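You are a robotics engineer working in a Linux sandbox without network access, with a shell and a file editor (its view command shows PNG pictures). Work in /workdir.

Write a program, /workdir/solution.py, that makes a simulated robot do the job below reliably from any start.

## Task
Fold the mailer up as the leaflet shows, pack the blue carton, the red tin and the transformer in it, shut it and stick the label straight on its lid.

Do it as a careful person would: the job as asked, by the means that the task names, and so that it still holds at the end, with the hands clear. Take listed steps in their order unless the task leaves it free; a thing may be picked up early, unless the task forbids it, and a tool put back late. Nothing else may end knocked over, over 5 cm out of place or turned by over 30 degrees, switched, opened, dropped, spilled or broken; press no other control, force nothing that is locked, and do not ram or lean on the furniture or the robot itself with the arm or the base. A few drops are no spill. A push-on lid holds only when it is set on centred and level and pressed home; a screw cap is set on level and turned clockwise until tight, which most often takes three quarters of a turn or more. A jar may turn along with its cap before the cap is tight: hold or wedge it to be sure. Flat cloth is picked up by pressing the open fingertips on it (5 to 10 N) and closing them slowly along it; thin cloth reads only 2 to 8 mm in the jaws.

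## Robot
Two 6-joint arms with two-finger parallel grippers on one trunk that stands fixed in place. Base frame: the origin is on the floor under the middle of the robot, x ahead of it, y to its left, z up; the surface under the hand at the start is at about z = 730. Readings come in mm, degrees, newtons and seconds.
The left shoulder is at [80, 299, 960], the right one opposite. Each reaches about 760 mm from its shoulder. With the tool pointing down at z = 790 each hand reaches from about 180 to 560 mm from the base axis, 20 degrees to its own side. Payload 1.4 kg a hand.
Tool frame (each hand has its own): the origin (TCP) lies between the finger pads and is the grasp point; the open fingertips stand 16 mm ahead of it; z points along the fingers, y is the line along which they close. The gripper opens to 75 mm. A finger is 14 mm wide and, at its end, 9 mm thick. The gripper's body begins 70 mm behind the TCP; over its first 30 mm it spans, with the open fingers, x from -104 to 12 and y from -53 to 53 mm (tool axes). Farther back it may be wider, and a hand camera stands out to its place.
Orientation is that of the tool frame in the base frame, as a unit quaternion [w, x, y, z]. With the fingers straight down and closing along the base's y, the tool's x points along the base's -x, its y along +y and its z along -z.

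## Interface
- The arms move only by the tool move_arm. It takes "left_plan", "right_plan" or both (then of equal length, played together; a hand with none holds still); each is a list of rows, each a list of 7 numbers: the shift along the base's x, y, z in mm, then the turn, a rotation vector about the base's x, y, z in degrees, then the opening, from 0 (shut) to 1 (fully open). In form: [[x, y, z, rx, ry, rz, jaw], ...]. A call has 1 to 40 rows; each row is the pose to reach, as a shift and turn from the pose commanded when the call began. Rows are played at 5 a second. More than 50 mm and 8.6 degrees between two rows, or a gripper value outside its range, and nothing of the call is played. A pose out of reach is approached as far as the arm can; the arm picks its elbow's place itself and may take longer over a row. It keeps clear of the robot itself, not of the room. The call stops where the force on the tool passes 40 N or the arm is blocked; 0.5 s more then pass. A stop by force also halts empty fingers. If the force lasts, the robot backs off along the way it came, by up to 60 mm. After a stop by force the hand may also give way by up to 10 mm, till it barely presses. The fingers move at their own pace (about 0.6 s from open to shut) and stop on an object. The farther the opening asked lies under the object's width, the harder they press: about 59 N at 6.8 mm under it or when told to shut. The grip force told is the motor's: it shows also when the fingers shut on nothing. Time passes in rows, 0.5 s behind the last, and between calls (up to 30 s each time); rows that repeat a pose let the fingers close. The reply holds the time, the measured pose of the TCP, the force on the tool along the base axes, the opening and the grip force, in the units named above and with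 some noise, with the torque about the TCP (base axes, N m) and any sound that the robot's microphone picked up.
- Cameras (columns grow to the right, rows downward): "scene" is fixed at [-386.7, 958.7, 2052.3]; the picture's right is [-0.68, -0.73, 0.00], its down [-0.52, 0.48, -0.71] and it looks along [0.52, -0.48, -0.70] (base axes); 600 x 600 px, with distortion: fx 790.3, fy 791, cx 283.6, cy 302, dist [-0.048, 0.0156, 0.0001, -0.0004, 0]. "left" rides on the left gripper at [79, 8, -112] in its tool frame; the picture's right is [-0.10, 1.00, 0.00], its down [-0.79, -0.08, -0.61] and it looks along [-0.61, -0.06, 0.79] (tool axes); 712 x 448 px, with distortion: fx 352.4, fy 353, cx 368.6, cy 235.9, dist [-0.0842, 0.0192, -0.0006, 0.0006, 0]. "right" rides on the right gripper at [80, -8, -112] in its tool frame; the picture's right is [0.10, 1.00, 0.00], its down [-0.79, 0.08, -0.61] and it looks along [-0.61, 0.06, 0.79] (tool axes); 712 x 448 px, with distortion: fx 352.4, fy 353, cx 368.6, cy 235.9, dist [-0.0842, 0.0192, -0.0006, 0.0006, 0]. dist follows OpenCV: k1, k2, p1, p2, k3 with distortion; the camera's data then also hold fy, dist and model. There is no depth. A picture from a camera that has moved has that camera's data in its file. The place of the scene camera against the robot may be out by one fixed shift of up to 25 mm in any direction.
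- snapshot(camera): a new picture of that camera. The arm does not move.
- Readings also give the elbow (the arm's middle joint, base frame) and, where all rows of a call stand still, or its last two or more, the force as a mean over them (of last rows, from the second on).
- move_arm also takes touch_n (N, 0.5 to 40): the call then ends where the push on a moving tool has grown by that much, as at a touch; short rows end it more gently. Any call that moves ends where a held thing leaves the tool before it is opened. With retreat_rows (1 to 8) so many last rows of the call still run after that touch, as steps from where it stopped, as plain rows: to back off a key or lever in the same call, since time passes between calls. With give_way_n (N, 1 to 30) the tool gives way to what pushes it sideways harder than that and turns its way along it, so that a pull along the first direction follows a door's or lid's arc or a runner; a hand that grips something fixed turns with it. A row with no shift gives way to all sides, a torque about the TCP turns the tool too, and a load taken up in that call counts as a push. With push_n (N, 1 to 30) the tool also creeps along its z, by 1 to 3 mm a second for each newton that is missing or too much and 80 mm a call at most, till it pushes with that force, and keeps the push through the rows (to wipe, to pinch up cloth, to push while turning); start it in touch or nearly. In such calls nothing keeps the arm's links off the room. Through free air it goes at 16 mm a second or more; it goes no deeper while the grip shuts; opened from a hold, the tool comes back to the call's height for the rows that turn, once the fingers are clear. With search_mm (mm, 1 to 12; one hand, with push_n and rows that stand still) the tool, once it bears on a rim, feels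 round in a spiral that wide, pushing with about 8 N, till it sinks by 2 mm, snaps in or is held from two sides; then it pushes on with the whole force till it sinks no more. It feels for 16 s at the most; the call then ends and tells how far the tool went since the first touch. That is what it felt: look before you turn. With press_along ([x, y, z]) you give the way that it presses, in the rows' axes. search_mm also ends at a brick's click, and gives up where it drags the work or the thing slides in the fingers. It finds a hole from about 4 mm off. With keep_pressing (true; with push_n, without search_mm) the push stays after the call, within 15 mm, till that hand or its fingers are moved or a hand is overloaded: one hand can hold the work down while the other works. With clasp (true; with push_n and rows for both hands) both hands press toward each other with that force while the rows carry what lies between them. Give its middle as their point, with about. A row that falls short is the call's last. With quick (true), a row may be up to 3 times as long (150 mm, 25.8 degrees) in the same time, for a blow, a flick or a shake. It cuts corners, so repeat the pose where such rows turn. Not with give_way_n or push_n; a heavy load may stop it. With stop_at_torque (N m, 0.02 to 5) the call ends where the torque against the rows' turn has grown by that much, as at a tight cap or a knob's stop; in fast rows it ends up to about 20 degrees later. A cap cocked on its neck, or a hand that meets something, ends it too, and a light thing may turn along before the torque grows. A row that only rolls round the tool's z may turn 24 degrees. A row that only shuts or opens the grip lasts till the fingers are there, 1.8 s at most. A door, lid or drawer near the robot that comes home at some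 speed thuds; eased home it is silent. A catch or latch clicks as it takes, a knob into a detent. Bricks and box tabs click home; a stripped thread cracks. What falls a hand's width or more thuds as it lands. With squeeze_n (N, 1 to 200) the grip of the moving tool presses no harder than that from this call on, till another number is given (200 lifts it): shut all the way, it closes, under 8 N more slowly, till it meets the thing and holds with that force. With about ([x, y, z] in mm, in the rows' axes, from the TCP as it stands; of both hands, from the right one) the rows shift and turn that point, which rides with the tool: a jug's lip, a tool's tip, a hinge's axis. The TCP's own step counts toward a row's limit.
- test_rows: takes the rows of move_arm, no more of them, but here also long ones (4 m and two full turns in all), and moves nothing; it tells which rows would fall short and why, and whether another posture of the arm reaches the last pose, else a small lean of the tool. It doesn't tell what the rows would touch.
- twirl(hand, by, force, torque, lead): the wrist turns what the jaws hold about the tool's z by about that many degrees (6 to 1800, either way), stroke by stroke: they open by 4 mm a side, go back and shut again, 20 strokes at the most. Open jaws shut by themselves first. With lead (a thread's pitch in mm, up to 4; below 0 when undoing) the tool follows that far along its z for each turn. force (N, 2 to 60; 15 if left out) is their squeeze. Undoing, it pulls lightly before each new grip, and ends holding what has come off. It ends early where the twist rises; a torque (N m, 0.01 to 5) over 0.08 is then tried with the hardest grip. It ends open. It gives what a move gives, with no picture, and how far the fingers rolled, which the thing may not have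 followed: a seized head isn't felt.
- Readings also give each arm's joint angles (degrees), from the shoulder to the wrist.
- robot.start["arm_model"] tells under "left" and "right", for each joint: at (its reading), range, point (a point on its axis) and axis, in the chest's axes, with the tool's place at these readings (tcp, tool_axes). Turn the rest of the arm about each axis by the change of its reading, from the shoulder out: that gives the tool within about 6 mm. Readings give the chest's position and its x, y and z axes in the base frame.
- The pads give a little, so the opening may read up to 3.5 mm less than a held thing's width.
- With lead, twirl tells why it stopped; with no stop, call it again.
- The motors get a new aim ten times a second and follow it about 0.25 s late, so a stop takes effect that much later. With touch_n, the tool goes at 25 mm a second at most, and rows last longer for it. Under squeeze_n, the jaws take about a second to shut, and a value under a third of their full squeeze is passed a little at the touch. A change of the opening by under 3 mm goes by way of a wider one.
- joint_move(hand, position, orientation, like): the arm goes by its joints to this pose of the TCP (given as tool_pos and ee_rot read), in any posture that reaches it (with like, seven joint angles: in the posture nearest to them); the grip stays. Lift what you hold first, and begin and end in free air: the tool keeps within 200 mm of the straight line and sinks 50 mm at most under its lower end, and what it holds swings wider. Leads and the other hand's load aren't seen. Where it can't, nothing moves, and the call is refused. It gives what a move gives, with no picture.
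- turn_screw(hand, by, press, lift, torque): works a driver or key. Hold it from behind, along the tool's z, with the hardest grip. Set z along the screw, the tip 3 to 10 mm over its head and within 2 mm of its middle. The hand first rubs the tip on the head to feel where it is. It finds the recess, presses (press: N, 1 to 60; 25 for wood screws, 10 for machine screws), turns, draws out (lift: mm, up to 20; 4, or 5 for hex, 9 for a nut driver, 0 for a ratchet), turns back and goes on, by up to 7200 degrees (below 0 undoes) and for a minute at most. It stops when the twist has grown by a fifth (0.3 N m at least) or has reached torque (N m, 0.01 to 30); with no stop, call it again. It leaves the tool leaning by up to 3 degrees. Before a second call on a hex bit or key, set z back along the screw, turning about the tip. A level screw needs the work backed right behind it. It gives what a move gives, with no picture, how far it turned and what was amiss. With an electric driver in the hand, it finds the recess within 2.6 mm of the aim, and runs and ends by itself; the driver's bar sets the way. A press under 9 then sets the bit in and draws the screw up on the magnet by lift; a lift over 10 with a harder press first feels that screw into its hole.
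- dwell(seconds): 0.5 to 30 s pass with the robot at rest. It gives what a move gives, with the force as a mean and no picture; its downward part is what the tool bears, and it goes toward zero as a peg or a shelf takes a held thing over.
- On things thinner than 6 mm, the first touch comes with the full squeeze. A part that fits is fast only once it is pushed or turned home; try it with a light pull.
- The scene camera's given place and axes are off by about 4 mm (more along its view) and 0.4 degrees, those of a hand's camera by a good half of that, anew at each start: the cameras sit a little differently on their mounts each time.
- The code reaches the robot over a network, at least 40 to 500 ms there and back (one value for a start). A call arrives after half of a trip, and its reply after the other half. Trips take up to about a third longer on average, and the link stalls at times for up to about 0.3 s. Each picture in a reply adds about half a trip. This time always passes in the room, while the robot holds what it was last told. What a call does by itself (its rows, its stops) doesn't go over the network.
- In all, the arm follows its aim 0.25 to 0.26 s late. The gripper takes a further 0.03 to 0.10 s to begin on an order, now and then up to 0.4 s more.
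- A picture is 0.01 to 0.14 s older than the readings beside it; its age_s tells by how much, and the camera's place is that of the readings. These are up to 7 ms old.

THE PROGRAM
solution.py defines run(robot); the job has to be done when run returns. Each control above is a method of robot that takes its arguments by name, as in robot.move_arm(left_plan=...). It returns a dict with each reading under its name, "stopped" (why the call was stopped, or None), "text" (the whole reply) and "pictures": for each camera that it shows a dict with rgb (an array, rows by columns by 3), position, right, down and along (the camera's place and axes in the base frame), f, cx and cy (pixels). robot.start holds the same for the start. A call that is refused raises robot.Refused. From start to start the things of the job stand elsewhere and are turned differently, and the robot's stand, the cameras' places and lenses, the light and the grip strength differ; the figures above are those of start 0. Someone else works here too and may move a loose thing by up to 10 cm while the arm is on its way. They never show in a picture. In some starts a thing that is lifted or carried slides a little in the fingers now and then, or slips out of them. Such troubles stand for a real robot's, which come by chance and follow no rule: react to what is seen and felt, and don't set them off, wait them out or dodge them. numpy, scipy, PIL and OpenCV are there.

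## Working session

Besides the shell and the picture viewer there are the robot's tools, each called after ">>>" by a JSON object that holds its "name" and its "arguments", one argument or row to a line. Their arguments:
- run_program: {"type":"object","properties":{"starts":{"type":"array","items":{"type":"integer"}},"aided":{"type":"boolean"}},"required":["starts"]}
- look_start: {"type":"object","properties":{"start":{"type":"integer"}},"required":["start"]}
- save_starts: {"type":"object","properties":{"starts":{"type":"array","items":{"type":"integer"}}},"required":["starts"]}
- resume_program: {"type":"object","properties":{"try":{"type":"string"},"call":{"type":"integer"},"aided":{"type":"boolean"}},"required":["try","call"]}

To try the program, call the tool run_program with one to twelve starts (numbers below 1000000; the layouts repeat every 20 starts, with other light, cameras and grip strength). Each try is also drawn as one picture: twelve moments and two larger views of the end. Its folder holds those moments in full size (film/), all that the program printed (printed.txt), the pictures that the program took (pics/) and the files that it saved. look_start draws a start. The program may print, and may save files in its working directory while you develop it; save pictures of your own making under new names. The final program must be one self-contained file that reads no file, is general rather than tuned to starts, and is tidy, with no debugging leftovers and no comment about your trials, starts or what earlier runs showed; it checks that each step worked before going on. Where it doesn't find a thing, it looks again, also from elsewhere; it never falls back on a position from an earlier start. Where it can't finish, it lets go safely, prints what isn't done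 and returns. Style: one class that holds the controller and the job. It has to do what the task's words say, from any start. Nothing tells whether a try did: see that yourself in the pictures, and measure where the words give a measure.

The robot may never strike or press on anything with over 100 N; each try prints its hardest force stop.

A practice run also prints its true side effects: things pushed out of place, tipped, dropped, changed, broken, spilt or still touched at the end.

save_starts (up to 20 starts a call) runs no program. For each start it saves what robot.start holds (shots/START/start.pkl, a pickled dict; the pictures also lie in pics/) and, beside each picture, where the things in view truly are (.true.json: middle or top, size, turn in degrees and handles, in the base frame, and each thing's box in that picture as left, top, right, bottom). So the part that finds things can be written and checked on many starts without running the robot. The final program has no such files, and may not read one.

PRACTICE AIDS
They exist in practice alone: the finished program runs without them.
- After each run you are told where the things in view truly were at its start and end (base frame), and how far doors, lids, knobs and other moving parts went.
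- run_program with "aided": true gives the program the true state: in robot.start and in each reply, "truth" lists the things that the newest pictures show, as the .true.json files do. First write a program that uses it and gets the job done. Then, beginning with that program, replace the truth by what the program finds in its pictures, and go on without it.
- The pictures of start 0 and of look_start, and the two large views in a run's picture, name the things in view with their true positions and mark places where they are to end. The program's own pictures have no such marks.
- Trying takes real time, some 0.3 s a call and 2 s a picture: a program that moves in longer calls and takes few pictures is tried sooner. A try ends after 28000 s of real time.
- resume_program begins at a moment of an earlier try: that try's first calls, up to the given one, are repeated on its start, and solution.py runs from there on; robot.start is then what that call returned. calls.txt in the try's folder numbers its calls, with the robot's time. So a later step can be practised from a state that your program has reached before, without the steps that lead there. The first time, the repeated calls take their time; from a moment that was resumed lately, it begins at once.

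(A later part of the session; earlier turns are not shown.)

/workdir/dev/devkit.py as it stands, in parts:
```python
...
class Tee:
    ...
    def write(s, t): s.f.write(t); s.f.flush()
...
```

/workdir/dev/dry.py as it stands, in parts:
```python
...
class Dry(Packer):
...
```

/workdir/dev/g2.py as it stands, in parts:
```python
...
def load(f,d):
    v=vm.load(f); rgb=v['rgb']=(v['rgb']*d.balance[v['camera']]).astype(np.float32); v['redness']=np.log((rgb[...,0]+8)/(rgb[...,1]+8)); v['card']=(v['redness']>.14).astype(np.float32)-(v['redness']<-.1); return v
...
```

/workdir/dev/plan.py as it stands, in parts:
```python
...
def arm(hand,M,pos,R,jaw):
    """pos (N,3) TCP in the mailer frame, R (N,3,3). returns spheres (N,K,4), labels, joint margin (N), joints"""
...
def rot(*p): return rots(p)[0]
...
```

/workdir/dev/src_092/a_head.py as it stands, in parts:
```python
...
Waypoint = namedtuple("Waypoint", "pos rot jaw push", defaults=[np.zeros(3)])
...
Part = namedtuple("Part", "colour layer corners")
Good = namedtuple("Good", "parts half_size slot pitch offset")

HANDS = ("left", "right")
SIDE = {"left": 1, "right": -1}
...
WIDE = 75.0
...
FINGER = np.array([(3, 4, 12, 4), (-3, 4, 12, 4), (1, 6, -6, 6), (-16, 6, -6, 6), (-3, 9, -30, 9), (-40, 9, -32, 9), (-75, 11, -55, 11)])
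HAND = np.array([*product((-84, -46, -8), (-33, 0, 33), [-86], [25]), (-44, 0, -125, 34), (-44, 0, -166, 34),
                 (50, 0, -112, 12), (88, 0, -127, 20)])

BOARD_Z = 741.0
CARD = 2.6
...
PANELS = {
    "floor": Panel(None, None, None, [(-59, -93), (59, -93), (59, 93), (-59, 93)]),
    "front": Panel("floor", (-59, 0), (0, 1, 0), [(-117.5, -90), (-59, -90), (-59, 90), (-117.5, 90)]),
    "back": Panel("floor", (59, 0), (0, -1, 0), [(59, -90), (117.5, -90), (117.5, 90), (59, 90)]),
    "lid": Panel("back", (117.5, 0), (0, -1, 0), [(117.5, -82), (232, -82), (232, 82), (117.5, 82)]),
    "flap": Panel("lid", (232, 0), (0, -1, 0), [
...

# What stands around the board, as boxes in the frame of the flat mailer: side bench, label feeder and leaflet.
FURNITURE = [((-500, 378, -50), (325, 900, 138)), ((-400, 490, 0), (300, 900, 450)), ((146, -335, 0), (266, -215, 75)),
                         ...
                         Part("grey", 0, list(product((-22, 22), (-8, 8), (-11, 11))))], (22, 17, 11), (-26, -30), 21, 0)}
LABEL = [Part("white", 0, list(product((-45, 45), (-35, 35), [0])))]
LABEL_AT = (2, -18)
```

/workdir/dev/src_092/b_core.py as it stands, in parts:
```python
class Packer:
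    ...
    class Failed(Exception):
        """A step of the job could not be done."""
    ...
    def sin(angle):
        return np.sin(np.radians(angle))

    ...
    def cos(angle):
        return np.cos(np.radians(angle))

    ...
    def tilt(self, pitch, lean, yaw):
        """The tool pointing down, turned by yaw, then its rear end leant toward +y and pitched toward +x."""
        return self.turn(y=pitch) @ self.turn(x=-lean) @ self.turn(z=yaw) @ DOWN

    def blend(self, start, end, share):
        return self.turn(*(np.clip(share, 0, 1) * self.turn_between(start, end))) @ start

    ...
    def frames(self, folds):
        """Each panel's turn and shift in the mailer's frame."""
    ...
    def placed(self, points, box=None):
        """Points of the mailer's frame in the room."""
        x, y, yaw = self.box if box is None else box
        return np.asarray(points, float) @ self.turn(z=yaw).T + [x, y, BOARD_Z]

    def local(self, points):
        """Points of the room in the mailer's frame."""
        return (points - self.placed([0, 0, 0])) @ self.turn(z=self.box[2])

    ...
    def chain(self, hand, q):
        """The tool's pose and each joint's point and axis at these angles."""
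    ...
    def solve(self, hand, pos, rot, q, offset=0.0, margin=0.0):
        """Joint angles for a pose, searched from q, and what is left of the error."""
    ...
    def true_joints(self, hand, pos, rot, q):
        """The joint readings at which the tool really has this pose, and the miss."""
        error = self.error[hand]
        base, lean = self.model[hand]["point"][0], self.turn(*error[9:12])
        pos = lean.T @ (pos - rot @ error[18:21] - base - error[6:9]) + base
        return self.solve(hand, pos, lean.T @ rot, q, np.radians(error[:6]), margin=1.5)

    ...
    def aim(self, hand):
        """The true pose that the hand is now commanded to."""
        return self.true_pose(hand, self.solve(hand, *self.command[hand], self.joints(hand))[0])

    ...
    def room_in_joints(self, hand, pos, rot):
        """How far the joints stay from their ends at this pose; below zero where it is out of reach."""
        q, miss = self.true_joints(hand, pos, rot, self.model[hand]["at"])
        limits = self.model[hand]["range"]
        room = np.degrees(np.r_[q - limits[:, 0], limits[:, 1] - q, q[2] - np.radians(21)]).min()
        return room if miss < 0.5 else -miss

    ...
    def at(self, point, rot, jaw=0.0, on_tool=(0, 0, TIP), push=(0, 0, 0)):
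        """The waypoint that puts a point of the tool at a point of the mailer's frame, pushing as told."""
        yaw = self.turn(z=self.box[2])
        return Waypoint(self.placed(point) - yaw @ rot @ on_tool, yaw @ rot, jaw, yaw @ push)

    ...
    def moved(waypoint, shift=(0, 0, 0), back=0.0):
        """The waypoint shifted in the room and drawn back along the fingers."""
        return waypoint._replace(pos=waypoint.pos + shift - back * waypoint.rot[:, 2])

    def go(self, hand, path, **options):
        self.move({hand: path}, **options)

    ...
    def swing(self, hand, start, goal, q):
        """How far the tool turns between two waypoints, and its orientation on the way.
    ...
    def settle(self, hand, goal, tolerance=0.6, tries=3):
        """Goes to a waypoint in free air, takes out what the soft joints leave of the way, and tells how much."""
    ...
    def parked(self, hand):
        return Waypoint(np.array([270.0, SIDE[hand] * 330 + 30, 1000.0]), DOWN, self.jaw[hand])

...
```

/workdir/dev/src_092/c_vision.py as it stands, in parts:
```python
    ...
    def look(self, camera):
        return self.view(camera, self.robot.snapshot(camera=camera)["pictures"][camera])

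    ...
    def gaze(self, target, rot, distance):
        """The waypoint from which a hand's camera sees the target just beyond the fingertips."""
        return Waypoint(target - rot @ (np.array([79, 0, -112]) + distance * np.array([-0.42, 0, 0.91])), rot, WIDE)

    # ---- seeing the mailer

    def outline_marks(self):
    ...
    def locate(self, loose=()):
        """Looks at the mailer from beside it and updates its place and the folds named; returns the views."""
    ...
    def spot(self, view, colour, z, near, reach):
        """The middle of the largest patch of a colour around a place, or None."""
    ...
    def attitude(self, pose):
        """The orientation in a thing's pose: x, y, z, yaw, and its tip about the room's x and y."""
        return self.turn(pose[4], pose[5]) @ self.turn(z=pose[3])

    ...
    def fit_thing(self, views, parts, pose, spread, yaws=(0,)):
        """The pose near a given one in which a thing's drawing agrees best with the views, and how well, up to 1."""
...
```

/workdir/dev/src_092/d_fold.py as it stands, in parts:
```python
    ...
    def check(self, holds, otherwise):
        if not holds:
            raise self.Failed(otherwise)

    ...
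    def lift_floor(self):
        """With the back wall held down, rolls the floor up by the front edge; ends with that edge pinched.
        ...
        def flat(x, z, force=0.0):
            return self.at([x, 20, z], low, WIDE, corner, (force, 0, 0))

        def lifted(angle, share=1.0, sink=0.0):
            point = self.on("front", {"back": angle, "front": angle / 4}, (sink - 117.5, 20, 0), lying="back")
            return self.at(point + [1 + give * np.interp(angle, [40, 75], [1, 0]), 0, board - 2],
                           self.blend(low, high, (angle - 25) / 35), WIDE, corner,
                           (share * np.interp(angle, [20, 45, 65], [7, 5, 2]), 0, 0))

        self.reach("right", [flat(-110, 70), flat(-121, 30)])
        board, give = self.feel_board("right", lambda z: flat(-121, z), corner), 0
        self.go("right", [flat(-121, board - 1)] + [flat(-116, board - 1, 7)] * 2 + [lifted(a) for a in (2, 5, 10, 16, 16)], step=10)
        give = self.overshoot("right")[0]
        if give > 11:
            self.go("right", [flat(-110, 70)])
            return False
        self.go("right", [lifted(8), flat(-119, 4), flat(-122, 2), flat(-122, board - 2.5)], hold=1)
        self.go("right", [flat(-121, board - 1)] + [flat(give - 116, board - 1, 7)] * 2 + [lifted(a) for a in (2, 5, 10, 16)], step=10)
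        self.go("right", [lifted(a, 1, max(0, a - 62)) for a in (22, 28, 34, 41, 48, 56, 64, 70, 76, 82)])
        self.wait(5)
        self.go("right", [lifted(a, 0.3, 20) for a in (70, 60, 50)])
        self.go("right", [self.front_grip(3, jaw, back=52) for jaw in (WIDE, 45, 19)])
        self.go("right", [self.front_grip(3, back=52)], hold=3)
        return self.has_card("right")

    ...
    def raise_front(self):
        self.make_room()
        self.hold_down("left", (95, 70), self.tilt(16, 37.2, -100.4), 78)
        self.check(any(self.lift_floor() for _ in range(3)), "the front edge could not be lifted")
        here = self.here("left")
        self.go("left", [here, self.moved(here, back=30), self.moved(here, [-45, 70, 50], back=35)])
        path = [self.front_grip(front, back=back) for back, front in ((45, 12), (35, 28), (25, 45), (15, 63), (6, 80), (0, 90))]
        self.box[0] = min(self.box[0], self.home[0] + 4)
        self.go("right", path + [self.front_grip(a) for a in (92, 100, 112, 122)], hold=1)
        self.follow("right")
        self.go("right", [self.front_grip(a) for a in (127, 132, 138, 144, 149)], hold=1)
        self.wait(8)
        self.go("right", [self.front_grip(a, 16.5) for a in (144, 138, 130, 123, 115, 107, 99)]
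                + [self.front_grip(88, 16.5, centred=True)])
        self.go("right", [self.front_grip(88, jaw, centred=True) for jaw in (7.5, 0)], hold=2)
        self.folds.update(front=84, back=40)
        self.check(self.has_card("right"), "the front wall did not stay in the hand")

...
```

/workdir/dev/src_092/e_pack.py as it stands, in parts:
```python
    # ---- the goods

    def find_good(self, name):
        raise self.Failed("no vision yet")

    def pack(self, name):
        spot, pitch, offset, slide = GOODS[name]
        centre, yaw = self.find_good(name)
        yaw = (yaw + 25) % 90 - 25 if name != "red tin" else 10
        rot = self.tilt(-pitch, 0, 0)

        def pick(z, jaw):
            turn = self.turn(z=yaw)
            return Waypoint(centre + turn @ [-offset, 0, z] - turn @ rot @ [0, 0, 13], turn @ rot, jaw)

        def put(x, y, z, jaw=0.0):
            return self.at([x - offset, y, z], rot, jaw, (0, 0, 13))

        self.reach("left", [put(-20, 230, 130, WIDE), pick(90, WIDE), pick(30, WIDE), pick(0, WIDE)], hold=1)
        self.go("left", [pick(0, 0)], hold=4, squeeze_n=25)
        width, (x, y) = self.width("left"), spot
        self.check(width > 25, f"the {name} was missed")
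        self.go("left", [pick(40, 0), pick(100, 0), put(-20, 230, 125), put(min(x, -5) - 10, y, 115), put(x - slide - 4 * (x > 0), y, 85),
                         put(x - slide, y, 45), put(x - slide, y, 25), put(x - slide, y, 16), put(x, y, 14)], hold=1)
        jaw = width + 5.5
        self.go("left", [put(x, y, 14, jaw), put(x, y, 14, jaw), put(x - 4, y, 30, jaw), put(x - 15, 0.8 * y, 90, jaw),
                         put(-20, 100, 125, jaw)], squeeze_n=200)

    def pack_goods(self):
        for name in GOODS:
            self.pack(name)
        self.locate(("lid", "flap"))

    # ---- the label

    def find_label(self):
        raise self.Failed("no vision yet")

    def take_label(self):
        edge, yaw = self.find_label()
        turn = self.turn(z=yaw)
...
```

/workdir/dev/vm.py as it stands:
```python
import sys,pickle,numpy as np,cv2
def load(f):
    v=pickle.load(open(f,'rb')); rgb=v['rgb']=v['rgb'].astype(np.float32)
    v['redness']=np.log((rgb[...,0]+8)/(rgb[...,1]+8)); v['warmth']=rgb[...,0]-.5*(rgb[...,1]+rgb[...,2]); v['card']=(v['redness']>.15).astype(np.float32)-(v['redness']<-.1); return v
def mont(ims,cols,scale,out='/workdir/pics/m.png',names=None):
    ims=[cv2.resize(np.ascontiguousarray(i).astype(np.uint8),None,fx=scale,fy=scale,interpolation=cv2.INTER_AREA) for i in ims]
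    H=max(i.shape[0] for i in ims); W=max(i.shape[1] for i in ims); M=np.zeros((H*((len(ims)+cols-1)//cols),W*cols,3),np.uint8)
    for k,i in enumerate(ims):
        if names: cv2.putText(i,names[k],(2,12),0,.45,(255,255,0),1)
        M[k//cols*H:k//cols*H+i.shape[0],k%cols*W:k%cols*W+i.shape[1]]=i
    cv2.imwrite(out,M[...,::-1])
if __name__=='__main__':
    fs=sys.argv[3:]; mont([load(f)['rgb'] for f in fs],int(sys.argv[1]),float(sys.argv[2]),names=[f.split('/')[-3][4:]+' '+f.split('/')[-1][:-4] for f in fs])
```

```bash
cd /workdir; cat dev/g2.py; ls runs/088_*/views | head -40; python3 - <<'E'
import json,glob
for n in range(20):
    T={}
    for f in glob.glob(f'/workdir/shots/{n}/pics/*.true.json'):
        for t in json.load(open(f))['things']: T[t['name']]=t
    m=T['mailer']['centre']
    print(n,m[:2],*['%s(%d,%d,%d y%d t%d)'%(k[:3],T[k]['centre'][0]-m[0],T[k]['centre'][1]-m[1],T[k]['centre'][2],T[k]['yaw'],T[k]['tilt']) if k in T else k+'?' for k in('blue carton','red tin','transformer','label')])
E
```

```text
import sys,glob,time; sys.path.insert(0,'/workdir/dev')
from dry import *
import vm
def load(f,d):
    v=vm.load(f); rgb=v['rgb']=(v['rgb']*d.balance[v['camera']]).astype(np.float32); v['redness']=np.log((rgb[...,0]+8)/(rgb[...,1]+8)); v['card']=(v['redness']>.14).astype(np.float32)-(v['redness']<-.1); return v
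def one(n):
    d=Dry(n); out=[]; V=[load(f,d) for f in sorted(glob.glob('/workdir/runs/088_start%d/views/*.pkl'%n))]; d.home=V[0]['home']
    for name,g in GOODS.items():
        t=V[-1]['T'][name]; p=np.array(t['centre'])+[*V[0]['offs'][:2],0]
        S=[d.spot(v,g.parts[0].colour,754,d.placed([100,200,0]),330) for v in V[:4]]
        vis=[i for i,v in enumerate(V[:4]) if (lambda u:60<u[0]<650 and 30<u[1]<175)(d.project(v,p))]
        s='%d %s spots %s vis %s'%(n,name[:4],[None if x is None else int(np.linalg.norm((x-p)[:2])) for x in S],vis)
        if vis and S[vis[0]] is not None:
            t0=time.time(); x,q=d.fit_thing([V[i] for i in vis[:2]],g.parts,np.r_[S[vis[0]][:2],752,0,0,0],(8,8,3,12,5,5),{'b':range(0,360,30),'r':(0,),'t':range(0,180,30)}[name[0]])
            s+=' err %s yaw %.0f tip %s (true %d) q %.2f %.1fs'%(x[:3]-p,(x[3]-t['yaw']+45)%90-45,x[4:],t['tilt'],q,time.time()-t0)
        out.append(s)
    t=V[-1]['T']['label']; p=np.array(t['centre'])+[*V[0]['offs'][:2],0]; R=[v for v in V[4:-2] if v['camera']=='right']
    S=[d.spot(v,'white',816,d.placed([168,-275,0]),110) for v in R]
    x,q=d.fit_thing(R[-2:],LABEL,np.r_[S[-1],0,0,0],(4,4,3,4,0,0)); out.append('%d label %s err %s yaw %.1f q %.2f'%(n,[int(np.linalg.norm(x-p)) for x in S],x[:3]-p,x[3]-t['yaw']-90,q))
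    return out
if __name__=='__main__':
    from multiprocessing import Pool
    for o in Pool(2).map(one,[2,5,11,13,18,0]): print('\n'.join(o))
    print(np.array([[np.log(Dry(n).balance[h][0])*100 for n in range(20)] for h in HANDS]).astype(int))
runs/088_start0/views:
034_left.pkl
036_left.pkl
038_left.pkl
040_left.pkl
043_right.pkl
045_left.pkl
046_right.pkl

runs/088_start11/views:
042_left.pkl
044_left.pkl
046_left.pkl
048_left.pkl
051_right.pkl
053_right.pkl
055_left.pkl
056_right.pkl

runs/088_start13/views:
040_left.pkl
042_left.pkl
044_left.pkl
046_left.pkl
049_right.pkl
051_right.pkl
053_left.pkl
054_right.pkl

runs/088_start18/views:
042_left.pkl
044_left.pkl
046_left.pkl
048_left.pkl
051_right.pkl
053_left.pkl
054_right.pkl

runs/088_start2/views:
042_left.pkl
0 [377.0, 174.0] blu(231,262,752 y-58 t0) red(117,262,751 y-180 t0) tra(259,131,752 y-98 t0) lab(165,-277,816 y-91 t0)
1 [322.0, 124.0] blu(201,303,752 y141 t0) red(90,333,751 y-7 t0) tra(99,263,752 y139 t0) lab(164,-277,816 y-91 t0)
2 [324.0, 65.0] blu(212,323,752 y103 t0) red(309,307,746 y26 t13) tra(259,116,752 y-119 t0) lab(168,-275,816 y-90 t0)
3 [422.0, 54.0] blu(236,290,752 y-112 t0) red(267,192,751 y155 t0) tra(50,302,752 y133 t0) lab(173,-272,816 y-89 t0)
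4 [374.0, 165.0] blu(205,214,752 y161 t0) red(293,291,749 y16 t23) tra(67,329,752 y135 t0) lab(168,-275,816 y-90 t0)
5 [324.0, 165.0] blu(292,342,751 y129 t15) red(206,237,751 y-77 t0) tra(282,218,752 y-91 t0) lab(168,-275,816 y-90 t0)
6 [316.0, 61.0] blu(196,324,752 y-6 t0) red(274,268,751 y-90 t0) tra(271,194,752 y-58 t0) lab(170,-274,816 y-90 t0)
7 [325.0, 71.0] blu(47,313,752 y138 t0) red(149,224,751 y-3 t0) tra(298,303,748 y20 t17) lab(169,-274,816 y-90 t0)
8 [324.0, 65.0] blu(88,289,752 y91 t0) red(269,171,751 y111 t0) tra(159,193,752 y-102 t0) lab(168,-275,816 y-90 t0)
9 [324.0, 65.0] blu(221,238,752 y91 t0) red(46,264,751 y-144 t0) tra(221,304,752 y177 t0) lab(168,-275,816 y-90 t0)
10 [328.0, 58.0] blu(231,344,752 y21 t0) red(88,279,751 y-86 t0) tra(264,117,752 y8 t0) lab(168,-275,816 y-90 t0)
11 [320.0, 52.0] blu(269,132,752 y92 t0) red(288,321,750 y89 t26) tra(147,196,752 y26 t0) lab(169,-275,816 y-90 t0)
12 [324.0, 165.0] blu(225,336,752 y135 t0) red(36,285,751 y-166 t0) tra(215,217,752 y8 t0) lab(168,-275,816 y-90 t0)
13 [374.0, 115.0] blu(296,301,749 y-171 t16) red(140,232,751 y151 t0) tra(75,345,752 y171 t0) lab(168,-275,816 y-90 t0)
14 [381.0, 110.0] blu(149,312,752 y21 t0) red(258,216,751 y166 t0) tra(56,283,752 y-165 t0) lab(170,-275,816 y-90 t0)
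15 [328.0, 75.0] blu(31,298,752 y130 t0) red(289,270,751 y80 t0) tra(125,188,752 y-63 t0) lab(161,-280,816 y-92 t0)
16 [329.0, 50.0] blu(150,201,752 y97 t0) red(264,335,751 y-98 t0) tra(118,309,752 y-27 t0) lab(166,-276,816 y-90 t0)
17 [324.0, 165.0] blu(190,308,752 y150 t0) red(276,261,751 y117 t0) tra(46,260,752 y119 t0) lab(168,-275,816 y-90 t0)
18 [425.0, 63.0] blu(214,348,752 y12 t0) red(194,193,751 y62 t0) tra(271,137,752 y-66 t0) lab(175,-271,816 y-89 t0)
19 [372.0, 172.0] blu(240,181,752 y-47 t0) red(119,201,751 y141 t0) tra(21,280,752 y134 t0) lab(167,-276,816 y-90 t0)
```

```bash
cd /workdir; cat dev/plan.py | head -80; cat dev/e26.py; for s in 0 3; do grep -A0 "lift_floor" runs/092_start$s/log.txt | cut -c1-150; done
```

```text
"""vectorised clearance planner. everything in the mailer frame (z above the board)."""
import numpy as np,cv2
from scipy.spatial.transform import Rotation as Ro
np.set_printoptions(precision=1,suppress=True,linewidth=170)
def T(x=0.,y=0.,z=0.): return Ro.from_rotvec([x,y,z],degrees=True).as_matrix()
DOWN=np.diag([-1.,1,-1]); c=lambda a:np.cos(np.radians(a)); s=lambda a:np.sin(np.radians(a))
U=lambda v:v/np.linalg.norm(v,axis=-1,keepdims=True)
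LAY=[(316,52),(322,166),(378,175),(425,60)]
def ori(lean,toward,yaw):
    """top of the tool leans by `lean` toward compass direction `toward` (0=+x, 90=+y); yaw about own axis"""
    return T(-lean*s(toward),lean*c(toward),0)@T(z=yaw)@DOWN
def tool_spheres(jaw):
    S=[];L=[]
    for sg in(-1,1):
        y=sg*37.5*jaw
        for z,x0,th in((12.2,-7,7.5),(5,-13,8),(-3,-21,10),(-13,-31,13),(-25,-43,16),(-38,-55,19),(-52,-85,23)):
            r=th/2
            for x in np.linspace(x0+r,7-r,int((7-x0)/th)+1): S.append((x,y+sg*r,z,r)); L.append(('tip' if z>0 else 'fin')+'-+'[sg>0])
    for x in np.linspace(-91,-1,6):
        for y in np.linspace(-40,40,5): S.append((x,y,-80,15)); L.append('body')
    for x in(-99,7):
        for y in(-48,48):
            for z in(-75,-95): S.append((x,y,z,6)); L.append('body')
    for z in(-110,-130,-151,-171): S.append((-44,0,z,33)); L.append('wrist')
    S+= [(88,0,-127,19),(60,0,-115,8),(35,0,-105,8),(10,0,-100,10)]; L+=['cam']*4
    return np.array(S),L
def arm(hand,M,pos,R,jaw):
    """pos (N,3) TCP in the mailer frame, R (N,3,3). returns spheres (N,K,4), labels, joint margin (N), joints"""
    base=np.array([60-M[0],(300 if hand=='left' else -300)-M[1],219.])
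    W=pos+R@np.array([-44,0,-166.]); t=R[:,:,2]
    r=W-base; r[:,2]=0; r=U(r); n=np.cross([0,0,1.],r); Z=np.array([0,0,1.])
    l=U(t-np.sum(t*n,1,keepdims=True)*n); u=np.cross(l,n)
    j6=90+np.degrees(np.arcsin(np.clip(np.sum(t*n,1),-1,1)))
    J5=W-74*l; Sh=base+20*r; d=J5-Sh; a=np.sum(d*r,1); b=d[:,2]; D=np.hypot(a,b)
    ce=(D**2-264**2-252.2**2)/(2*264*252.2); el=np.arccos(np.clip(ce,-1,1))
    j2=np.arctan2(a,b)-np.arctan2(252.2*np.sin(el),264+252.2*np.cos(el))
    E=Sh+264*(np.sin(j2)[:,None]*r+np.cos(j2)[:,None]*Z)
    j5=(np.degrees(np.arctan2(np.sum(l*r,1),l[:,2])-j2-el)-13.76+180)%360-180
    j7=np.degrees(np.arctan2(np.sum(np.cross(-R[:,:,0],u)*t,1),np.sum(-R[:,:,0]*u,1)))
    j4=np.degrees(el)+13.76
    marg=np.min([88-abs(j5),88-abs(j6-90),118-abs(j7),j4-35,175-j4],0)
    S,L=tool_spheres(jaw); out=[np.concatenate([pos[:,None]+np.einsum('nij,kj->nki',R,S[:,:3]),np.broadcast_to(S[None,:,3:],(len(pos),len(S),1))],2)]; L=list(L)
    def add(a,b,rad,k,name):
        w=np.linspace(0,1,k)[None,:,None]; P=a[:,None]*(1-w)+b[:,None]*w
        out.append(np.concatenate([P,np.full(P.shape[:2]+(1,),rad)],2)); L.extend([name]*k)
    add(W+45*u,W+80*u,31,3,'motor'); add(W+60*u,J5+10*u,28,3,'link4'); add(J5-12*n,J5+12*n,34,2,'j5'); add(J5,E,30,8,'fore')
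    return np.concatenate(out,1),np.array(L),marg,np.stack([np.degrees(j2),j4,j5,j6,j7],1)
def boxd(S,lo,hi):
    q=np.maximum(np.array(lo)-S[...,:3],S[...,:3]-np.array(hi))
    return np.linalg.norm(np.maximum(q,0),axis=-1)+np.minimum(q.max(-1),0)-S[...,3]
def rect(x0,x1,y0,y1): return [(x0,y0),(x1,y0),(x1,y1),(x0,y1)]
PAN={'floor':(None,None,None,rect(-59,59,-93,93)),'F':('floor',(-59,0),(0,1,0),rect(-117.5,-59,-90,90)),'B':('floor',(59,0),(0,-1,0),rect(59,117.5,-90,90)),
 'lid':('B',(117.5,0),(0,-1,0),rect(117.5,232,-82,82)),'flap':('lid',(232,0),(0,-1,0),[(232,-78),(270,-78),(284,-62),(284,62),(270,78),(232,78)])}
for k,g in(('L',1),('R',-1)):
    m=lambda P,sx=1:[(sx*x,g*y) for x,y in P]; ear=[(62,90),(115.5,90),(113.5,120),(99.5,146),(62,146)]
    PAN['eF'+k]=('F',(0,90*g),(g,0,0),m(ear,-1)); PAN['eB'+k]=('B',(0,90*g),(g,0,0),m(ear))
    PAN['w'+k]=('lid',(0,82*g),(g,0,0),m([(119,82),(226,82),(208,132),(168,132),(137,113),(122,94)]))
    PAN['o'+k]=('floor',(0,93*g),(g,0,0),m(rect(-60.5,60.5,93,151.5))); PAN['t'+k]=('o'+k,(0,151.5*g),(g,0,0),m(rect(-57,57,151.5,158.5))); PAN['i'+k]=('t'+k,(0,158.5*g),(g,0,0),m(rect(-55,55,158.5,216)))
def frames(A):
    F={}
    for k,(par,piv,ax,_) in PAN.items():
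        if par is None: F[k]=(np.eye(3),np.zeros(3)); continue
        R=T(*(np.array(ax)*A.get(k,0))); p=np.array([*piv,1.3]); R0,t0=F[par]; F[k]=(R0@R,R0@(p-R@p)+t0)
    if 'root' in A:
        R0,t0=F[A['root']]; F={k:(R0.T@R,R0.T@(t-t0)) for k,(R,t) in F.items()}
    return F
def on(k,A,p): R,t=frames(A)[k]; return R@np.array(p,float)+t
def paneld(S,k,fr,side=None):
    R,t=fr[k]; P=(S[...,:3]-t)@R; V=np.array(PAN[k][3],float); E=np.roll(V,-1,0)-V
    N=U(E[:,::-1]*[1,-1]); N*=np.sign(np.sum((V-V.mean(0))*N,1))[:,None]
    d=(P[...,:2]@N.T-np.sum(V*N,1)).max(-1); z=abs(P[...,2]-1.3)-1.3
    if side is not None: z=np.where((side!=0)&(z<25),side*(P[...,2]-1.3)-1.3,z)
    return np.hypot(np.maximum(d,0),np.maximum(z,0))+np.minimum(np.maximum(d,z),0)-S[...,3]
SHIFT=np.zeros(2)
def clear(hand,pt,R,A,jaw=0.,local=(0,0,16),work=(),lay=LAY,other=None,goods=False):
    """dict of clearances (N,) for orientations R with tool point `local` at pt. work: panels the fingers may touch"""
    R=np.asarray(R).reshape(-1,3,3); pos=np.array(pt,float)-R@np.array(local,float); fr=frames(A); out={}
    def put(k,v): out[k]=np.minimum(out.get(k,999),v)
    for i,M in enumerate(lay):
        M=M+SHIFT; S,L,m,J=arm(hand,M,pos,R,jaw); put('joint',m*1.5); S0=S; SR=S+[*SHIFT,0,0]
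def lay_path(d,alpha=40,L=79,far=47,y=-18,top=61.5):
    out=[]
    u=(np.arange(50)+.5)/50
    for th0 in (alpha+6,36,26,16,8,0):
        th=np.radians(th0+(alpha-th0)*u**2); out.append((far-L*np.cos(th).mean(),top+L*np.sin(th).mean()))
    for l in (50,32):
        th=np.radians(alpha*u**2); out.append((far-(L-l)-l*np.cos(th).mean(),top+l*np.sin(th).mean()))
    return out
def main(robot):
    d = Dev(robot,'/workdir/runs/086_start9/over.pkl'); h='right'; print(d.box)
    R=labR(40); P=lambda x,z,J=0:W(d,[x,-18,z],R,J)
    path=lay_path(d); print(np.array(path))
    x,z=path[0]; d.settle(h,P(x,z+6)); lab(d,'above',h)
    off=d.aim(h)[0]-d.pose(h)[0]; print(off)
    Q=lambda x,z,J=0:(P(x,z,J)[0]+off,*P(x,z,J)[1:])
    for part in (path[:2],path[2:5],path[5:]):
        mv(d,h,[Q(*p) for p in part],step=5,hold=1); lab(d,'at %s'%LOC(d,h),h)
    d.look('left'); d.save('laid')
    x,z=path[-1]
    mv(d,h,[Q(x,z+2,.1),Q(x,z+5,.2)],hold=2); lab(d,'open %s'%LOC(d,h),h)
    mv(d,h,[Q(x-8,z+5,.2),Q(x-18,z+5,.2),Q(x-30,z+6,.2)],step=5,hold=1); lab(d,'back %s'%LOC(d,h),h)
    mv(d,h,[Q(x-45,z+40,.2),Q(x-45,z+70,.6)],hold=1); lab(d,'away',h); d.look('left'); watch(d,'end')
#43 lift_floor:15 r e(0,-0,-2) F(1,-1,1) w74.8
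--
#46 lift_floor:17 M(379,173,757) y-1 t14 F=4.5 B=13.5 oL=1.3 r e(-4,2,3) F(-6,-1,-1) w74.8
#47 lift_floor:22 M(378,173,743) y0 t0 F=1 B=-0 r e(0,1,-3) F(1,-2,3) w74.8
#48 lift_floor:23 M(380,173,757) y0 t14 F=4.6 B=13.7 r e(-1,2,3) F(-6,-1,-2) w74.8
#49 lift_floor:24 M(382,172,761) y0 t19 B=18.6 oL=2.5 r e(-6,2,-6) F(-6,-7,-1) w74.8
#50 lift_floor:25
#51 lift_floor:26 F=0.8 r e(-7,1,-4) F(-2,-5,-0) w74.8
#52 lift_floor:27 r e(0,1,3) F(2,4,-1) w18.9
#53 lift_floor:28 r e(0,-0,1) F(1,1,-0) w0.0
#54 lift_floor:15 M(381,172,760) y0 t18 B=17.5 r e(2,-2,-3) F(-0,-0,2) w74.9
--
#59 lift_floor:17 M(382,171,762) y0 t19 B=18.9 oL=2.5 r e(-8,-1,-1) F(-4,-0,-0) w74.9
#60 lift_floor:22 M(379,171,745) y0 t2 B=2 oL=1.2 r e(-2,-1,-3) F(0,-2,2) w74.9
#61 lift_floor:23 M(383,171,762) y0 t19 B=18.8 oL=2.5 r e(-2,1,0) F(-7,-2,1) w74.9
#62 lift_floor:24 M(434,170,803) y0 t84 F=5 B=83.6 eBL=-3.7 r e(-1,-2,-5) F(-6,-6,1) w74.9
#63 lift_floor:25 M(434,170,803) y0 t85
#64 lift_floor:26 M(407,170,792) y0 t56 F=3.4 B=55.9 eBL=-0.9 r e(-2,-2,-3) F(-0,1,-0) w74.9
#65 lift_floor:27 M(401,170,788) y0 t50 F=2.4 B=49.4 r e(2,2,4) F(1,4,-0) w19.1
#66 lift_floor:28 M(402,170,788) y0 t51 F=3.6 r e(0,1,2) F(2,-1,-1) w1.9
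#49 lift_floor:15 r e(0,0,-0) F(0,0,1) w75.1
--
#53 lift_floor:17 M(424,54,756) y1 t14 F=4.6 B=13.4 oL=1.2 r e(-4,1,2) F(-5,-1,-2) w75.1
#54 lift_floor:22 M(423,53,743) y1 t0 F=1 B=-0 r e(0,-1,-3) F(-0,-1,4) w75.1
#55 lift_floor:23 M(426,52,757) y2 t14 F=4.8 B=13.9 r e(-2,1,2) F(-6,-1,-1) w75.1
#56 lift_floor:24 M(424,52,748) y2 t5 B=5 r e(-7,1,-6) F(-4,-4,-2) w75.1
#57 lift_floor:25
#58 lift_floor:26 F=0.5 r e(-6,-0,-5) F(0,0,1) w75.1
#59 lift_floor:27 r e(2,-1,2) F(2,2,-1) w19.2
#60 lift_floor:28 r e(2,-0,2) F(2,2,-1) w0.0
#61 lift_floor:15 r e(0,-0,-2) F(-1,-1,2) w75.0
--
#66 lift_floor:17 M(427,52,761) y2 t18 B=18.2 oL=2.2 r e(-8,1,-0) F(-3,-0,-1) w75.1
#67 lift_floor:22 M(424,52,745) y2 t2 B=2 oL=1.1 r e(-2,-2,-3) F(-1,-2,4) w75.0
#68 lift_floor:23 M(428,52,762) y2 t19 B=18.7 oL=2.3 r e(-2,-1,-0) F(-6,-1,0) w75.1
#69 lift_floor:24 M(480,53,801) y3 t86 F=4.2 B=85.6 r e(-3,-1,-5) F(-5,-3,-2) w75.1
#70 lift_floor:25
#71 lift_floor:26 M(454,52,793) y3 t59 F=2 B=58.2 oL=0.3 r e(-6,0,-3) F(0,1,1) w75.0
#72 lift_floor:27 M(447,51,789) y3 t51 B=50.9 oL=1.4 r e(0,-0,2) F(1,2,-1) w18.9
#73 lift_floor:28 F=3.3 r e(-0,-0,1) F(3,2,0) w2.4
```

```bash
cd /workdir; cat > /tmp/t1.py <<'E'
import sys; sys.path.insert(0,'/workdir/dev')
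from dry import *
import time
d=Dry(9,9)
for h in HANDS:
  for R in (d.tilt(-30,0,0),d.tilt(-20,20,60)):
    w=d.at([100,200*SIDE[h],50],R)
    t=time.time(); q,m=d.solve(h,w.pos,w.rot,d.model[h]['at']); print(time.time()-t)
    p,r,P,A=d.chain(h,q)
    S,L,_,_=plan.arm(h,d.home[:2],(w.pos-[*d.home[:2],741])[None],w.rot[None],1); S=S[0]+[*d.home[:2],741,0]
    print(h,'P',P[2:],'A',A[3:5],'W',w.pos+w.rot@[-44,0,-166]); print(S[L=='motor'],S[L=='j5'],S[L=='fore'][-1])
E
python3 /tmp/t1.py; cat dev/vm.py | head -40; cat runs/087_start9/printed.txt | cut -c1-220 | head -30
```

```text
0.006991147994995117
left P [[ 161.1  288.6 1211. ]
 [ 340.7  268.4 1035.1]
 [ 411.4  260.5  990.6]
 [ 395.   264.2  940.3]] A [[ 0.1  1.   0. ]
 [ 0.9 -0.1  0.5]] W [377.5 264.3 970.6]
[[ 416.3  259.9  993.    31. ]
 [ 431.4  258.2 1001.7   31. ]
 [ 446.5  256.5 1010.5   31. ]] [[ 339.6  256.5 1034.8   34. ]
 [ 342.2  280.3 1034.8   34. ]] [ 161.5  288.6 1210.9   30. ]
0.0061604976654052734
left P [[ 199.7  325.7 1194.2]
 [ 377.6  358.6 1018.4]
 [ 434.9  369.2  958.1]
 [ 408.8  350.2  916.1]] A [[-0.2  1.  -0. ]
 [ 0.9  0.2  0.3]] W [397.7 362.2 947. ]
[[440.3 370.  959.3  31. ]
 [456.8 373.1 964.1  31. ]
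 [473.4 376.1 968.9  31. ]] [[ 380.   346.7 1018.2   34. ]
 [ 375.6  370.3 1018.2   34. ]] [ 200.   325.8 1194.    30. ]
0.006011009216308594
right P [[ 174.6 -240.2 1200.4]
 [ 344.8 -151.3 1036.8]
 [ 405.8 -119.5  988.8]
 [ 392.3 -135.8  940.3]] A [[-0.5  0.9 -0. ]
 [-0.8 -0.4 -0.5]] W [ 374.8 -135.7  970.6]
[[ 410.3 -117.2  991.1   31. ]
 [ 424.1 -110.   999.    31. ]
 [ 438.  -102.8 1007.    31. ]] [[ 350.5 -161.9 1036.5   34. ]
 [ 339.4 -140.6 1036.5   34. ]] [ 174.9 -240.1 1200.2   30. ]
0.007020473480224609
right P [[ 221.1 -173.9 1148.9]
 [ 392.3  -39.8 1021.2]
 [ 426.   -13.4  949. ]
 [ 406.1  -49.9  916.1]] A [[-0.6  0.8 -0. ]
 [-0.8 -0.6 -0. ]] W [395.  -37.8 947. ]
[[430.4 -10.1 949.   31. ]
 [444.2   0.7 949.8  31. ]
 [457.9  11.5 950.5  31. ]] [[ 399.8  -49.3 1020.9   34. ]
 [ 385.   -30.4 1020.9   34. ]] [ 221.2 -173.9 1148.7   30. ]
import sys,pickle,numpy as np,cv2
def load(f):
    v=pickle.load(open(f,'rb')); rgb=v['rgb']=v['rgb'].astype(np.float32)
    v['redness']=np.log((rgb[...,0]+8)/(rgb[...,1]+8)); v['warmth']=rgb[...,0]-.5*(rgb[...,1]+rgb[...,2]); v['card']=(v['redness']>.15).astype(np.float32)-(v['redness']<-.1); return v
def mont(ims,cols,scale,out='/workdir/pics/m.png',names=None):
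    ims=[cv2.resize(np.ascontiguousarray(i).astype(np.uint8),None,fx=scale,fy=scale,interpolation=cv2.INTER_AREA) for i in ims]
    H=max(i.shape[0] for i in ims); W=max(i.shape[1] for i in ims); M=np.zeros((H*((len(ims)+cols-1)//cols),W*cols,3),np.uint8)
    for k,i in enumerate(ims):
        if names: cv2.putText(i,names[k],(2,12),0,.45,(255,255,0),1)
        M[k//cols*H:k//cols*H+i.shape[0],k%cols*W:k%cols*W+i.shape[1]]=i
    cv2.imwrite(out,M[...,::-1])
if __name__=='__main__':
    fs=sys.argv[3:]; mont([load(f)['rgb'] for f in fs],int(sys.argv[1]),float(sys.argv[2]),names=[f.split('/')[-3][4:]+' '+f.split('/')[-1][:-4] for f in fs])
```

```bash
cd /workdir; python3 - <<'E'
import re
p='src/a_head.py'; s=open(p).read()
s=s.replace('Good = namedtuple("Good", "parts half_size slot pitch offset")','Good = namedtuple("Good", "parts half_size slot pitches offset")')
s=s.replace('''                 (50, 0, -112, 12), (88, 0, -127, 20)])
''','''                 (50, 0, -112, 12), (88, 0, -127, 20)])
WRIST = np.array([-44, 0, -166])
''')
a=s.index('# What stands around the board'); b=s.index('LABEL = [')
s=s[:a]+'''# What stands around the flat mailer, as boxes with a margin: board, side bench, label feeder and the leaning leaflet.
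FURNITURE = [((-500, -400, -50), (600, 400, -3)), ((-500, 368, -50), (335, 900, 148)), ((-400, 480, 0), (310, 900, 450)),
             ((140, -341, 0), (272, -209, 80)), *(((295 + 0.7 * z, -335, -11), (560, 150, z + 20)) for z in range(0, 241, 30))]
SHELF = (-500, -900, 780), (178, 900, 885)

# Each good: its looks, half its size, its place in the mailer, the tool's pitches there, and how far behind its middle it is held.
GOODS = {
    "blue carton": Good([Part("blue", 0, list(product((-28, 28), (-28, 28), (-11, 11)))),
                         Part("grey", 1, list(product((-27, 27), (-27, 11), [11])))], (28, 28, 11), (24, 34), (36, 45), 8),
    "red tin": Good([Part("red", 0, [(25 * np.cos(a), 25 * np.sin(a), z) for a in np.arange(0, 6.28, 0.26) for z in (4, 10)])],
                    (25, 25, 10), (27, -36), (41, 47), 0),
    "transformer": Good([Part("yellow", 0, list(product((-13, 13), (8, 16.5), (-8, 8)))),
                         Part("yellow", 0, list(product((-13, 13), (-16.5, -8), (-8, 8)))),
                         Part("grey", 0, list(product((-22, 22), (-8, 8), (-11, 11))))], (22, 17, 11), (-26, -30), (18, 22), 0)}
GRIP = np.array([0, 0, 13.0])
'''+s[b:]
open(p,'w').write(s)

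p='src/b_core.py'; s=open(p).read()
s+='''    # ---- keeping clear

    def obstacles(self, but=None):
        """The furniture, the mailer's panels and the goods as boxes: orientations, middles and half sizes."""
        boxes = [(self.turn(z=self.home[2]), self.placed(np.add(low, high) / 2, self.home), np.subtract(high, low) / 2)
                 for low, high in FURNITURE]
        boxes.append((np.eye(3), np.mean(SHELF, 0), np.ptp(SHELF, 0) / 2))
        for name, (rot, shift) in self.frames(self.folds).items():
            low, high = np.min(PANELS[name].outline, 0), np.max(PANELS[name].outline, 0)
            boxes.append((self.turn(z=self.box[2]) @ rot, self.placed(rot @ [*(low + high) / 2, CARD / 2] + shift),
                          [*(high - low) / 2, 0 if name == "floor" else CARD]))
        boxes += [(self.attitude(pose), pose[:3], GOODS[name].half_size) for name, pose in self.goods.items() if name != but]
        return [np.array(column) for column in zip(*boxes)]

    @staticmethod
    def gap(spheres, boxes):
        rots, middles, halves = boxes
        out = np.abs(np.einsum("sbi,bij->sbj", spheres[:, None, :3] - middles, rots)) - halves
        return np.min(np.linalg.norm(np.maximum(out, 0), axis=2) + np.minimum(out.max(2), 0) - spheres[:, 3:])

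    def room(self, hand, waypoint, boxes, load=0.0):
        """The least of the hand's distance to the boxes and of what its joints have left."""
        pos, rot, jaw = waypoint[:3]
        points = self.chain(hand, self.true_joints(hand, pos, rot, self.model[hand]["at"])[0] + np.radians(self.error[hand][:6]))[2]
        own = np.vstack([*((FINGER + [0, jaw / 2, 0, 0]) * [1, side, 1, 1] for side in (1, -1)), HAND, [*GRIP, load]])
        motor = np.outer([1.2, 2], points[4] + self.error[hand][6:9] - pos - rot @ WRIST) + pos + rot @ WRIST
        spheres = np.vstack([np.c_[own[:, :3] @ rot.T + pos, own[:, 3]], np.c_[motor, [31, 31]]])
        return min(self.gap(spheres, boxes), self.room_in_joints(hand, pos, rot) + 1)

    @staticmethod
    def best(choices, room_of, enough=4.0):
        """The first choice with enough room, or else the roomiest."""
        tried = []
        for choice in choices:
            tried.append((room_of(choice), choice))
            if tried[-1][0] >= enough:
                break
        return max(tried, key=lambda pair: pair[0])

    def travel(self, hand, goal, holding=None, **options):
        """Goes to a waypoint by the first of a few ways that is clear: straight, round the mailer's side, or over the top."""
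        start, boxes = Waypoint(*self.aim(hand), goal.jaw), self.obstacles(holding)

        def aside(waypoint):
            x, y, z = self.local(waypoint.pos)
            return waypoint._replace(pos=self.placed([x, SIDE[hand] * max(SIDE[hand] * y, 250), max(z, 120)]))

        def above(waypoint, z):
            return self.moved(waypoint, [0, 0, max(0, BOARD_Z + z - waypoint.pos[2])])

        def room_of(way):
            rooms = [99]
            for a, b in zip([start] + way, way):
                turn, between = self.swing(hand, a, b, self.true_joints(hand, a.pos, a.rot, self.model[hand]["at"])[0])
                count = int(max(np.linalg.norm(b.pos - a.pos) / 30, turn / 12)) + 1
                rooms += [self.room(hand, (a.pos + k / count * (b.pos - a.pos), between(k / count), WIDE), boxes, 36)
                          for k in range(1, count + 1)]
            return min(rooms)

        middle = Waypoint((start.pos + goal.pos) / 2, self.blend(start.rot, goal.rot, 0.5), goal.jaw)
        ways = [[], [aside(middle)], [aside(start)], [aside(goal)], [aside(start), aside(goal)],
                *([above(start, z), above(goal, z)] for z in (170, 220, 280))]
        self.go(hand, self.best((way + [goal] for way in ways), room_of)[1], **options)

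'''
open(p,'w').write(s)

p='src/c_vision.py'; s=open(p).read()
s=s.replace('''    # ---- seeing the mailer
''','''    def peek(self, hand, target, distances, but=None):
        """A view of a target, from a place where the hand has room and nothing stands in between."""
        boxes, side = self.obstacles(but), SIDE[hand]

        def room_of(waypoint):
            ray = waypoint.pos + waypoint.rot @ [79, 0, -112] - target
            sight = np.c_[target + np.outer(np.linspace(50 / np.linalg.norm(ray), 1, 12), ray), np.full(12, 22)]
            return min(self.room(hand, waypoint, boxes, 36), self.gap(sight, boxes))

        goals = (self.gaze(target, self.turn(z=side * yaw) @ self.tilt(pitch, 0, 0), distance)
                 for pitch, distance, yaw in product((-8, -25, -42), distances, (0, -30, 30, -60, 60, -90)))
        self.travel(hand, self.best(goals, room_of, enough=8)[1], hold=1)
        return self.look(hand)

    # ---- seeing the mailer
''')
open(p,'w').write(s)

p='src/d_fold.py'; s=open(p).read()
s=s.replace('''        self.go("right", [lifted(8), flat(-119, 4), flat(-122, 2), flat(-122, board - 2.5)], hold=1)
''','''        self.go("right", [lifted(a) for a in (19, 22, 22, 15, 8)] + [flat(-119, 4), flat(-122, 2), flat(-122, board - 2.5)], hold=1)
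''').replace("any(self.lift_floor() for _ in range(3))","any(self.lift_floor() for _ in range(4))")
open(p,'w').write(s)

p='src/e_pack.py'; s=open(p).read()
a=s.index('    # ---- the goods'); b=s.index('    # ---- the label')
s='''    # ---- the goods

    def fit_good(self, name, views, near, known=False):
        """A good's pose from views of it near a place, or from a pose that is about right; None where they disagree."""
        good = GOODS[name]
        if known:
            pose, quality = self.fit_thing(views, good.parts, near, (4, 4, 3, 5, 5, 5))
        else:
            yaws = range(0, 360, 30) if len(good.parts) > 1 else [0]
            pose, quality = self.fit_thing(views, good.parts, np.r_[near[:2], BOARD_Z + 12, 0, 0, 0], (8, 8, 3, 12, 5, 5), yaws)
        return pose if quality > 0.3 else None

    def find_good(self, name):
        """Looks for a good where it was last seen, then all over the left side of the board and in the mailer."""
        colour, z = GOODS[name].parts[0].colour, BOARD_Z + 14
        places = [self.goods.pop(name)[:3]] if name in self.goods else []
        places += [self.placed([x, y, 14], self.home) for x, y in ((170, 260), (270, 160), (30, 290), (280, 340), (-60, 170))]
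        for place in places + [self.placed([0, 0, 14])] + places:
            far = self.peek("left", place, (300, 340, 260))
            near = self.spot(far, colour, z, place, 260)
            if near is not None:
                close = self.peek("left", near, (240, 280, 340))
                near = self.spot(close, colour, z, near, 130)
                pose = None if near is None else self.fit_good(name, [close], near)
                if pose is not None:
                    self.goods[name] = pose
                    return
        raise self.Failed(f"the {name} was not found")

    def grasps(self, name):
        """The ways to grip a good, the plainest first: its frame as it will lie in the mailer, tool pitch and width."""
        good, pose = GOODS[name], self.goods[name]
        found = []
        for turn, pitch in product(range(0, 360, 90 if len(good.parts) > 1 else 15), range(good.pitches[0] - 18, 70, 6)):
            heading = (pose[3] + turn + 180) % 360 - 180
            if abs(heading) < 125:
                awkward = abs(heading) / 10 + abs(pitch - np.clip(pitch, *good.pitches)) + pitch / 100
                found.append((awkward, self.attitude(pose) @ self.turn(z=turn), pitch, 2 * good.half_size[turn % 180 == 0]))
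        return [grasp[1:] for grasp in sorted(found, key=lambda grasp: grasp[0])]

    def pick(self, name):
        """Grips a good and lifts it; returns the tool's pitch on it and where it sits in the hand, or None."""
        good, boxes = GOODS[name], self.obstacles(but=name)

        def over(grasp, up):
            frame, pitch, width = grasp
            rot = frame @ self.tilt(-pitch, 0, 0)
            return Waypoint(self.goods[name][:3] + frame @ [-good.offset, 0, 1] - rot @ GRIP + [0, 0, up], rot, min(WIDE, width + 17))

        def choose():
            room, grasp = self.best(self.grasps(name), lambda g: min(self.room("left", over(g, up), boxes) for up in (0, 35, 70)))
            self.check(room > -4, f"the {name} lies out of the hand's reach")
            return grasp

        self.travel("left", over(choose(), 75), hold=1)
        pose = self.fit_good(name, [self.look("left")], self.goods[name], known=True)
        if pose is None or np.linalg.norm(pose[:3] - self.goods[name][:3]) > 12:
            return None
        self.goods[name] = pose
        grasp = choose()
        self.travel("left", over(grasp, 75))
        lag = self.settle("left", over(grasp, 30), tolerance=1.5, tries=2)
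        low = self.moved(over(grasp, 0), lag)
        self.go("left", [low], step=10, hold=1)
        if self.pose("left")[0][2] - over(grasp, 0).pos[2] < 6:
            self.go("left", [low._replace(jaw=0)], hold=5, squeeze_n=30)
        pos, rot = self.pose("left")
        if abs(self.width("left") + 1 - grasp[2]) > 5:
            self.go("left", [low, low, over(grasp, 75)], squeeze_n=200)
            return None
        self.go("left", [over(grasp, up)._replace(jaw=0) for up in (10, 35, 85)])
        return grasp[1], (pose[:3] - pos) @ rot * [1, 0, 1]

    def stow(self, name, pitch, held):
        """Carries a good to its place in the mailer and sets it down there, unless it is lost on the way."""
        good, width = GOODS[name], self.width("left")
        (x, y), tool = good.slot, np.clip(pitch, *good.pitches)
        rest = CARD + good.half_size[2] + 0.5 + 0.6 * good.half_size[0] * abs(self.sin(pitch - tool))

        def put(ahead, z, jaw=0.0):
            return self.at([x + ahead, y, z], self.tilt(-tool, 0, 0), jaw, held)

        self.travel("left", put(min(-8, -15 - x), 112), holding=name)
        if self.width("left") < width - 6 or width < 20:
            return
        lag = self.settle("left", put(-4, 80), tolerance=1.5, tries=2)
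        self.go("left", [self.moved(put(*place), lag) for place in ((-4, 45), (-3, rest + 6))], step=15)
        self.go("left", [self.moved(put(0, rest), lag)], step=3, hold=1)
        self.go("left", [self.moved(put(*place, width + 7), lag) for place in ((0, rest), (0, rest), (0, rest), (-3, 35), (-8, 85))]
                + [put(min(-8, -15 - x), 112, width + 7)], squeeze_n=200)
        self.goods[name] = np.r_[self.placed([x, y, rest]), self.box[2], 0, 0]

    def stowed(self, name):
        """Whether a good lies flat in its place, clear of where the lid's flap and wings go."""
        good, pose = GOODS[name], self.goods[name]
        corners = self.local(np.vstack([part.corners for part in good.parts]) @ self.attitude(pose).T + pose[:3])
        return (np.linalg.norm(self.local(pose[:3])[:2] - good.slot) < 14 and corners[:, 0].min() > -54
                and np.abs(corners[:, 1]).max() < 76 and corners[:, 2].max() < 34)

    def pack(self, name):
        for _ in range(6):
            self.find_good(name)
            if self.stowed(name):
                return
            grip = self.pick(name)
            if grip:
                self.stow(name, *grip)
        raise self.Failed(f"the {name} could not be packed")

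    def pack_goods(self):
        self.go("right", [self.parked("right")])
        for name in GOODS:
            self.find_good(name)
        for name in GOODS:
            self.pack(name)
        self.locate(("lid", "flap"))

'''+s[b:]
open(p,'w').write(s)
E
grep -n "def locate" -A14 src/c_vision.py | head -5
```

```text
168:    def locate(self, loose=()):
169-        """Looks at the mailer from beside it and updates its place and the folds named; returns the views."""
170-        for _ in range(3):
171-            self.both(lambda h: self.via(h, self.lookout(h).rot, WIDE) + [self.lookout(h)], hold=1)
172-            self.resync()
```

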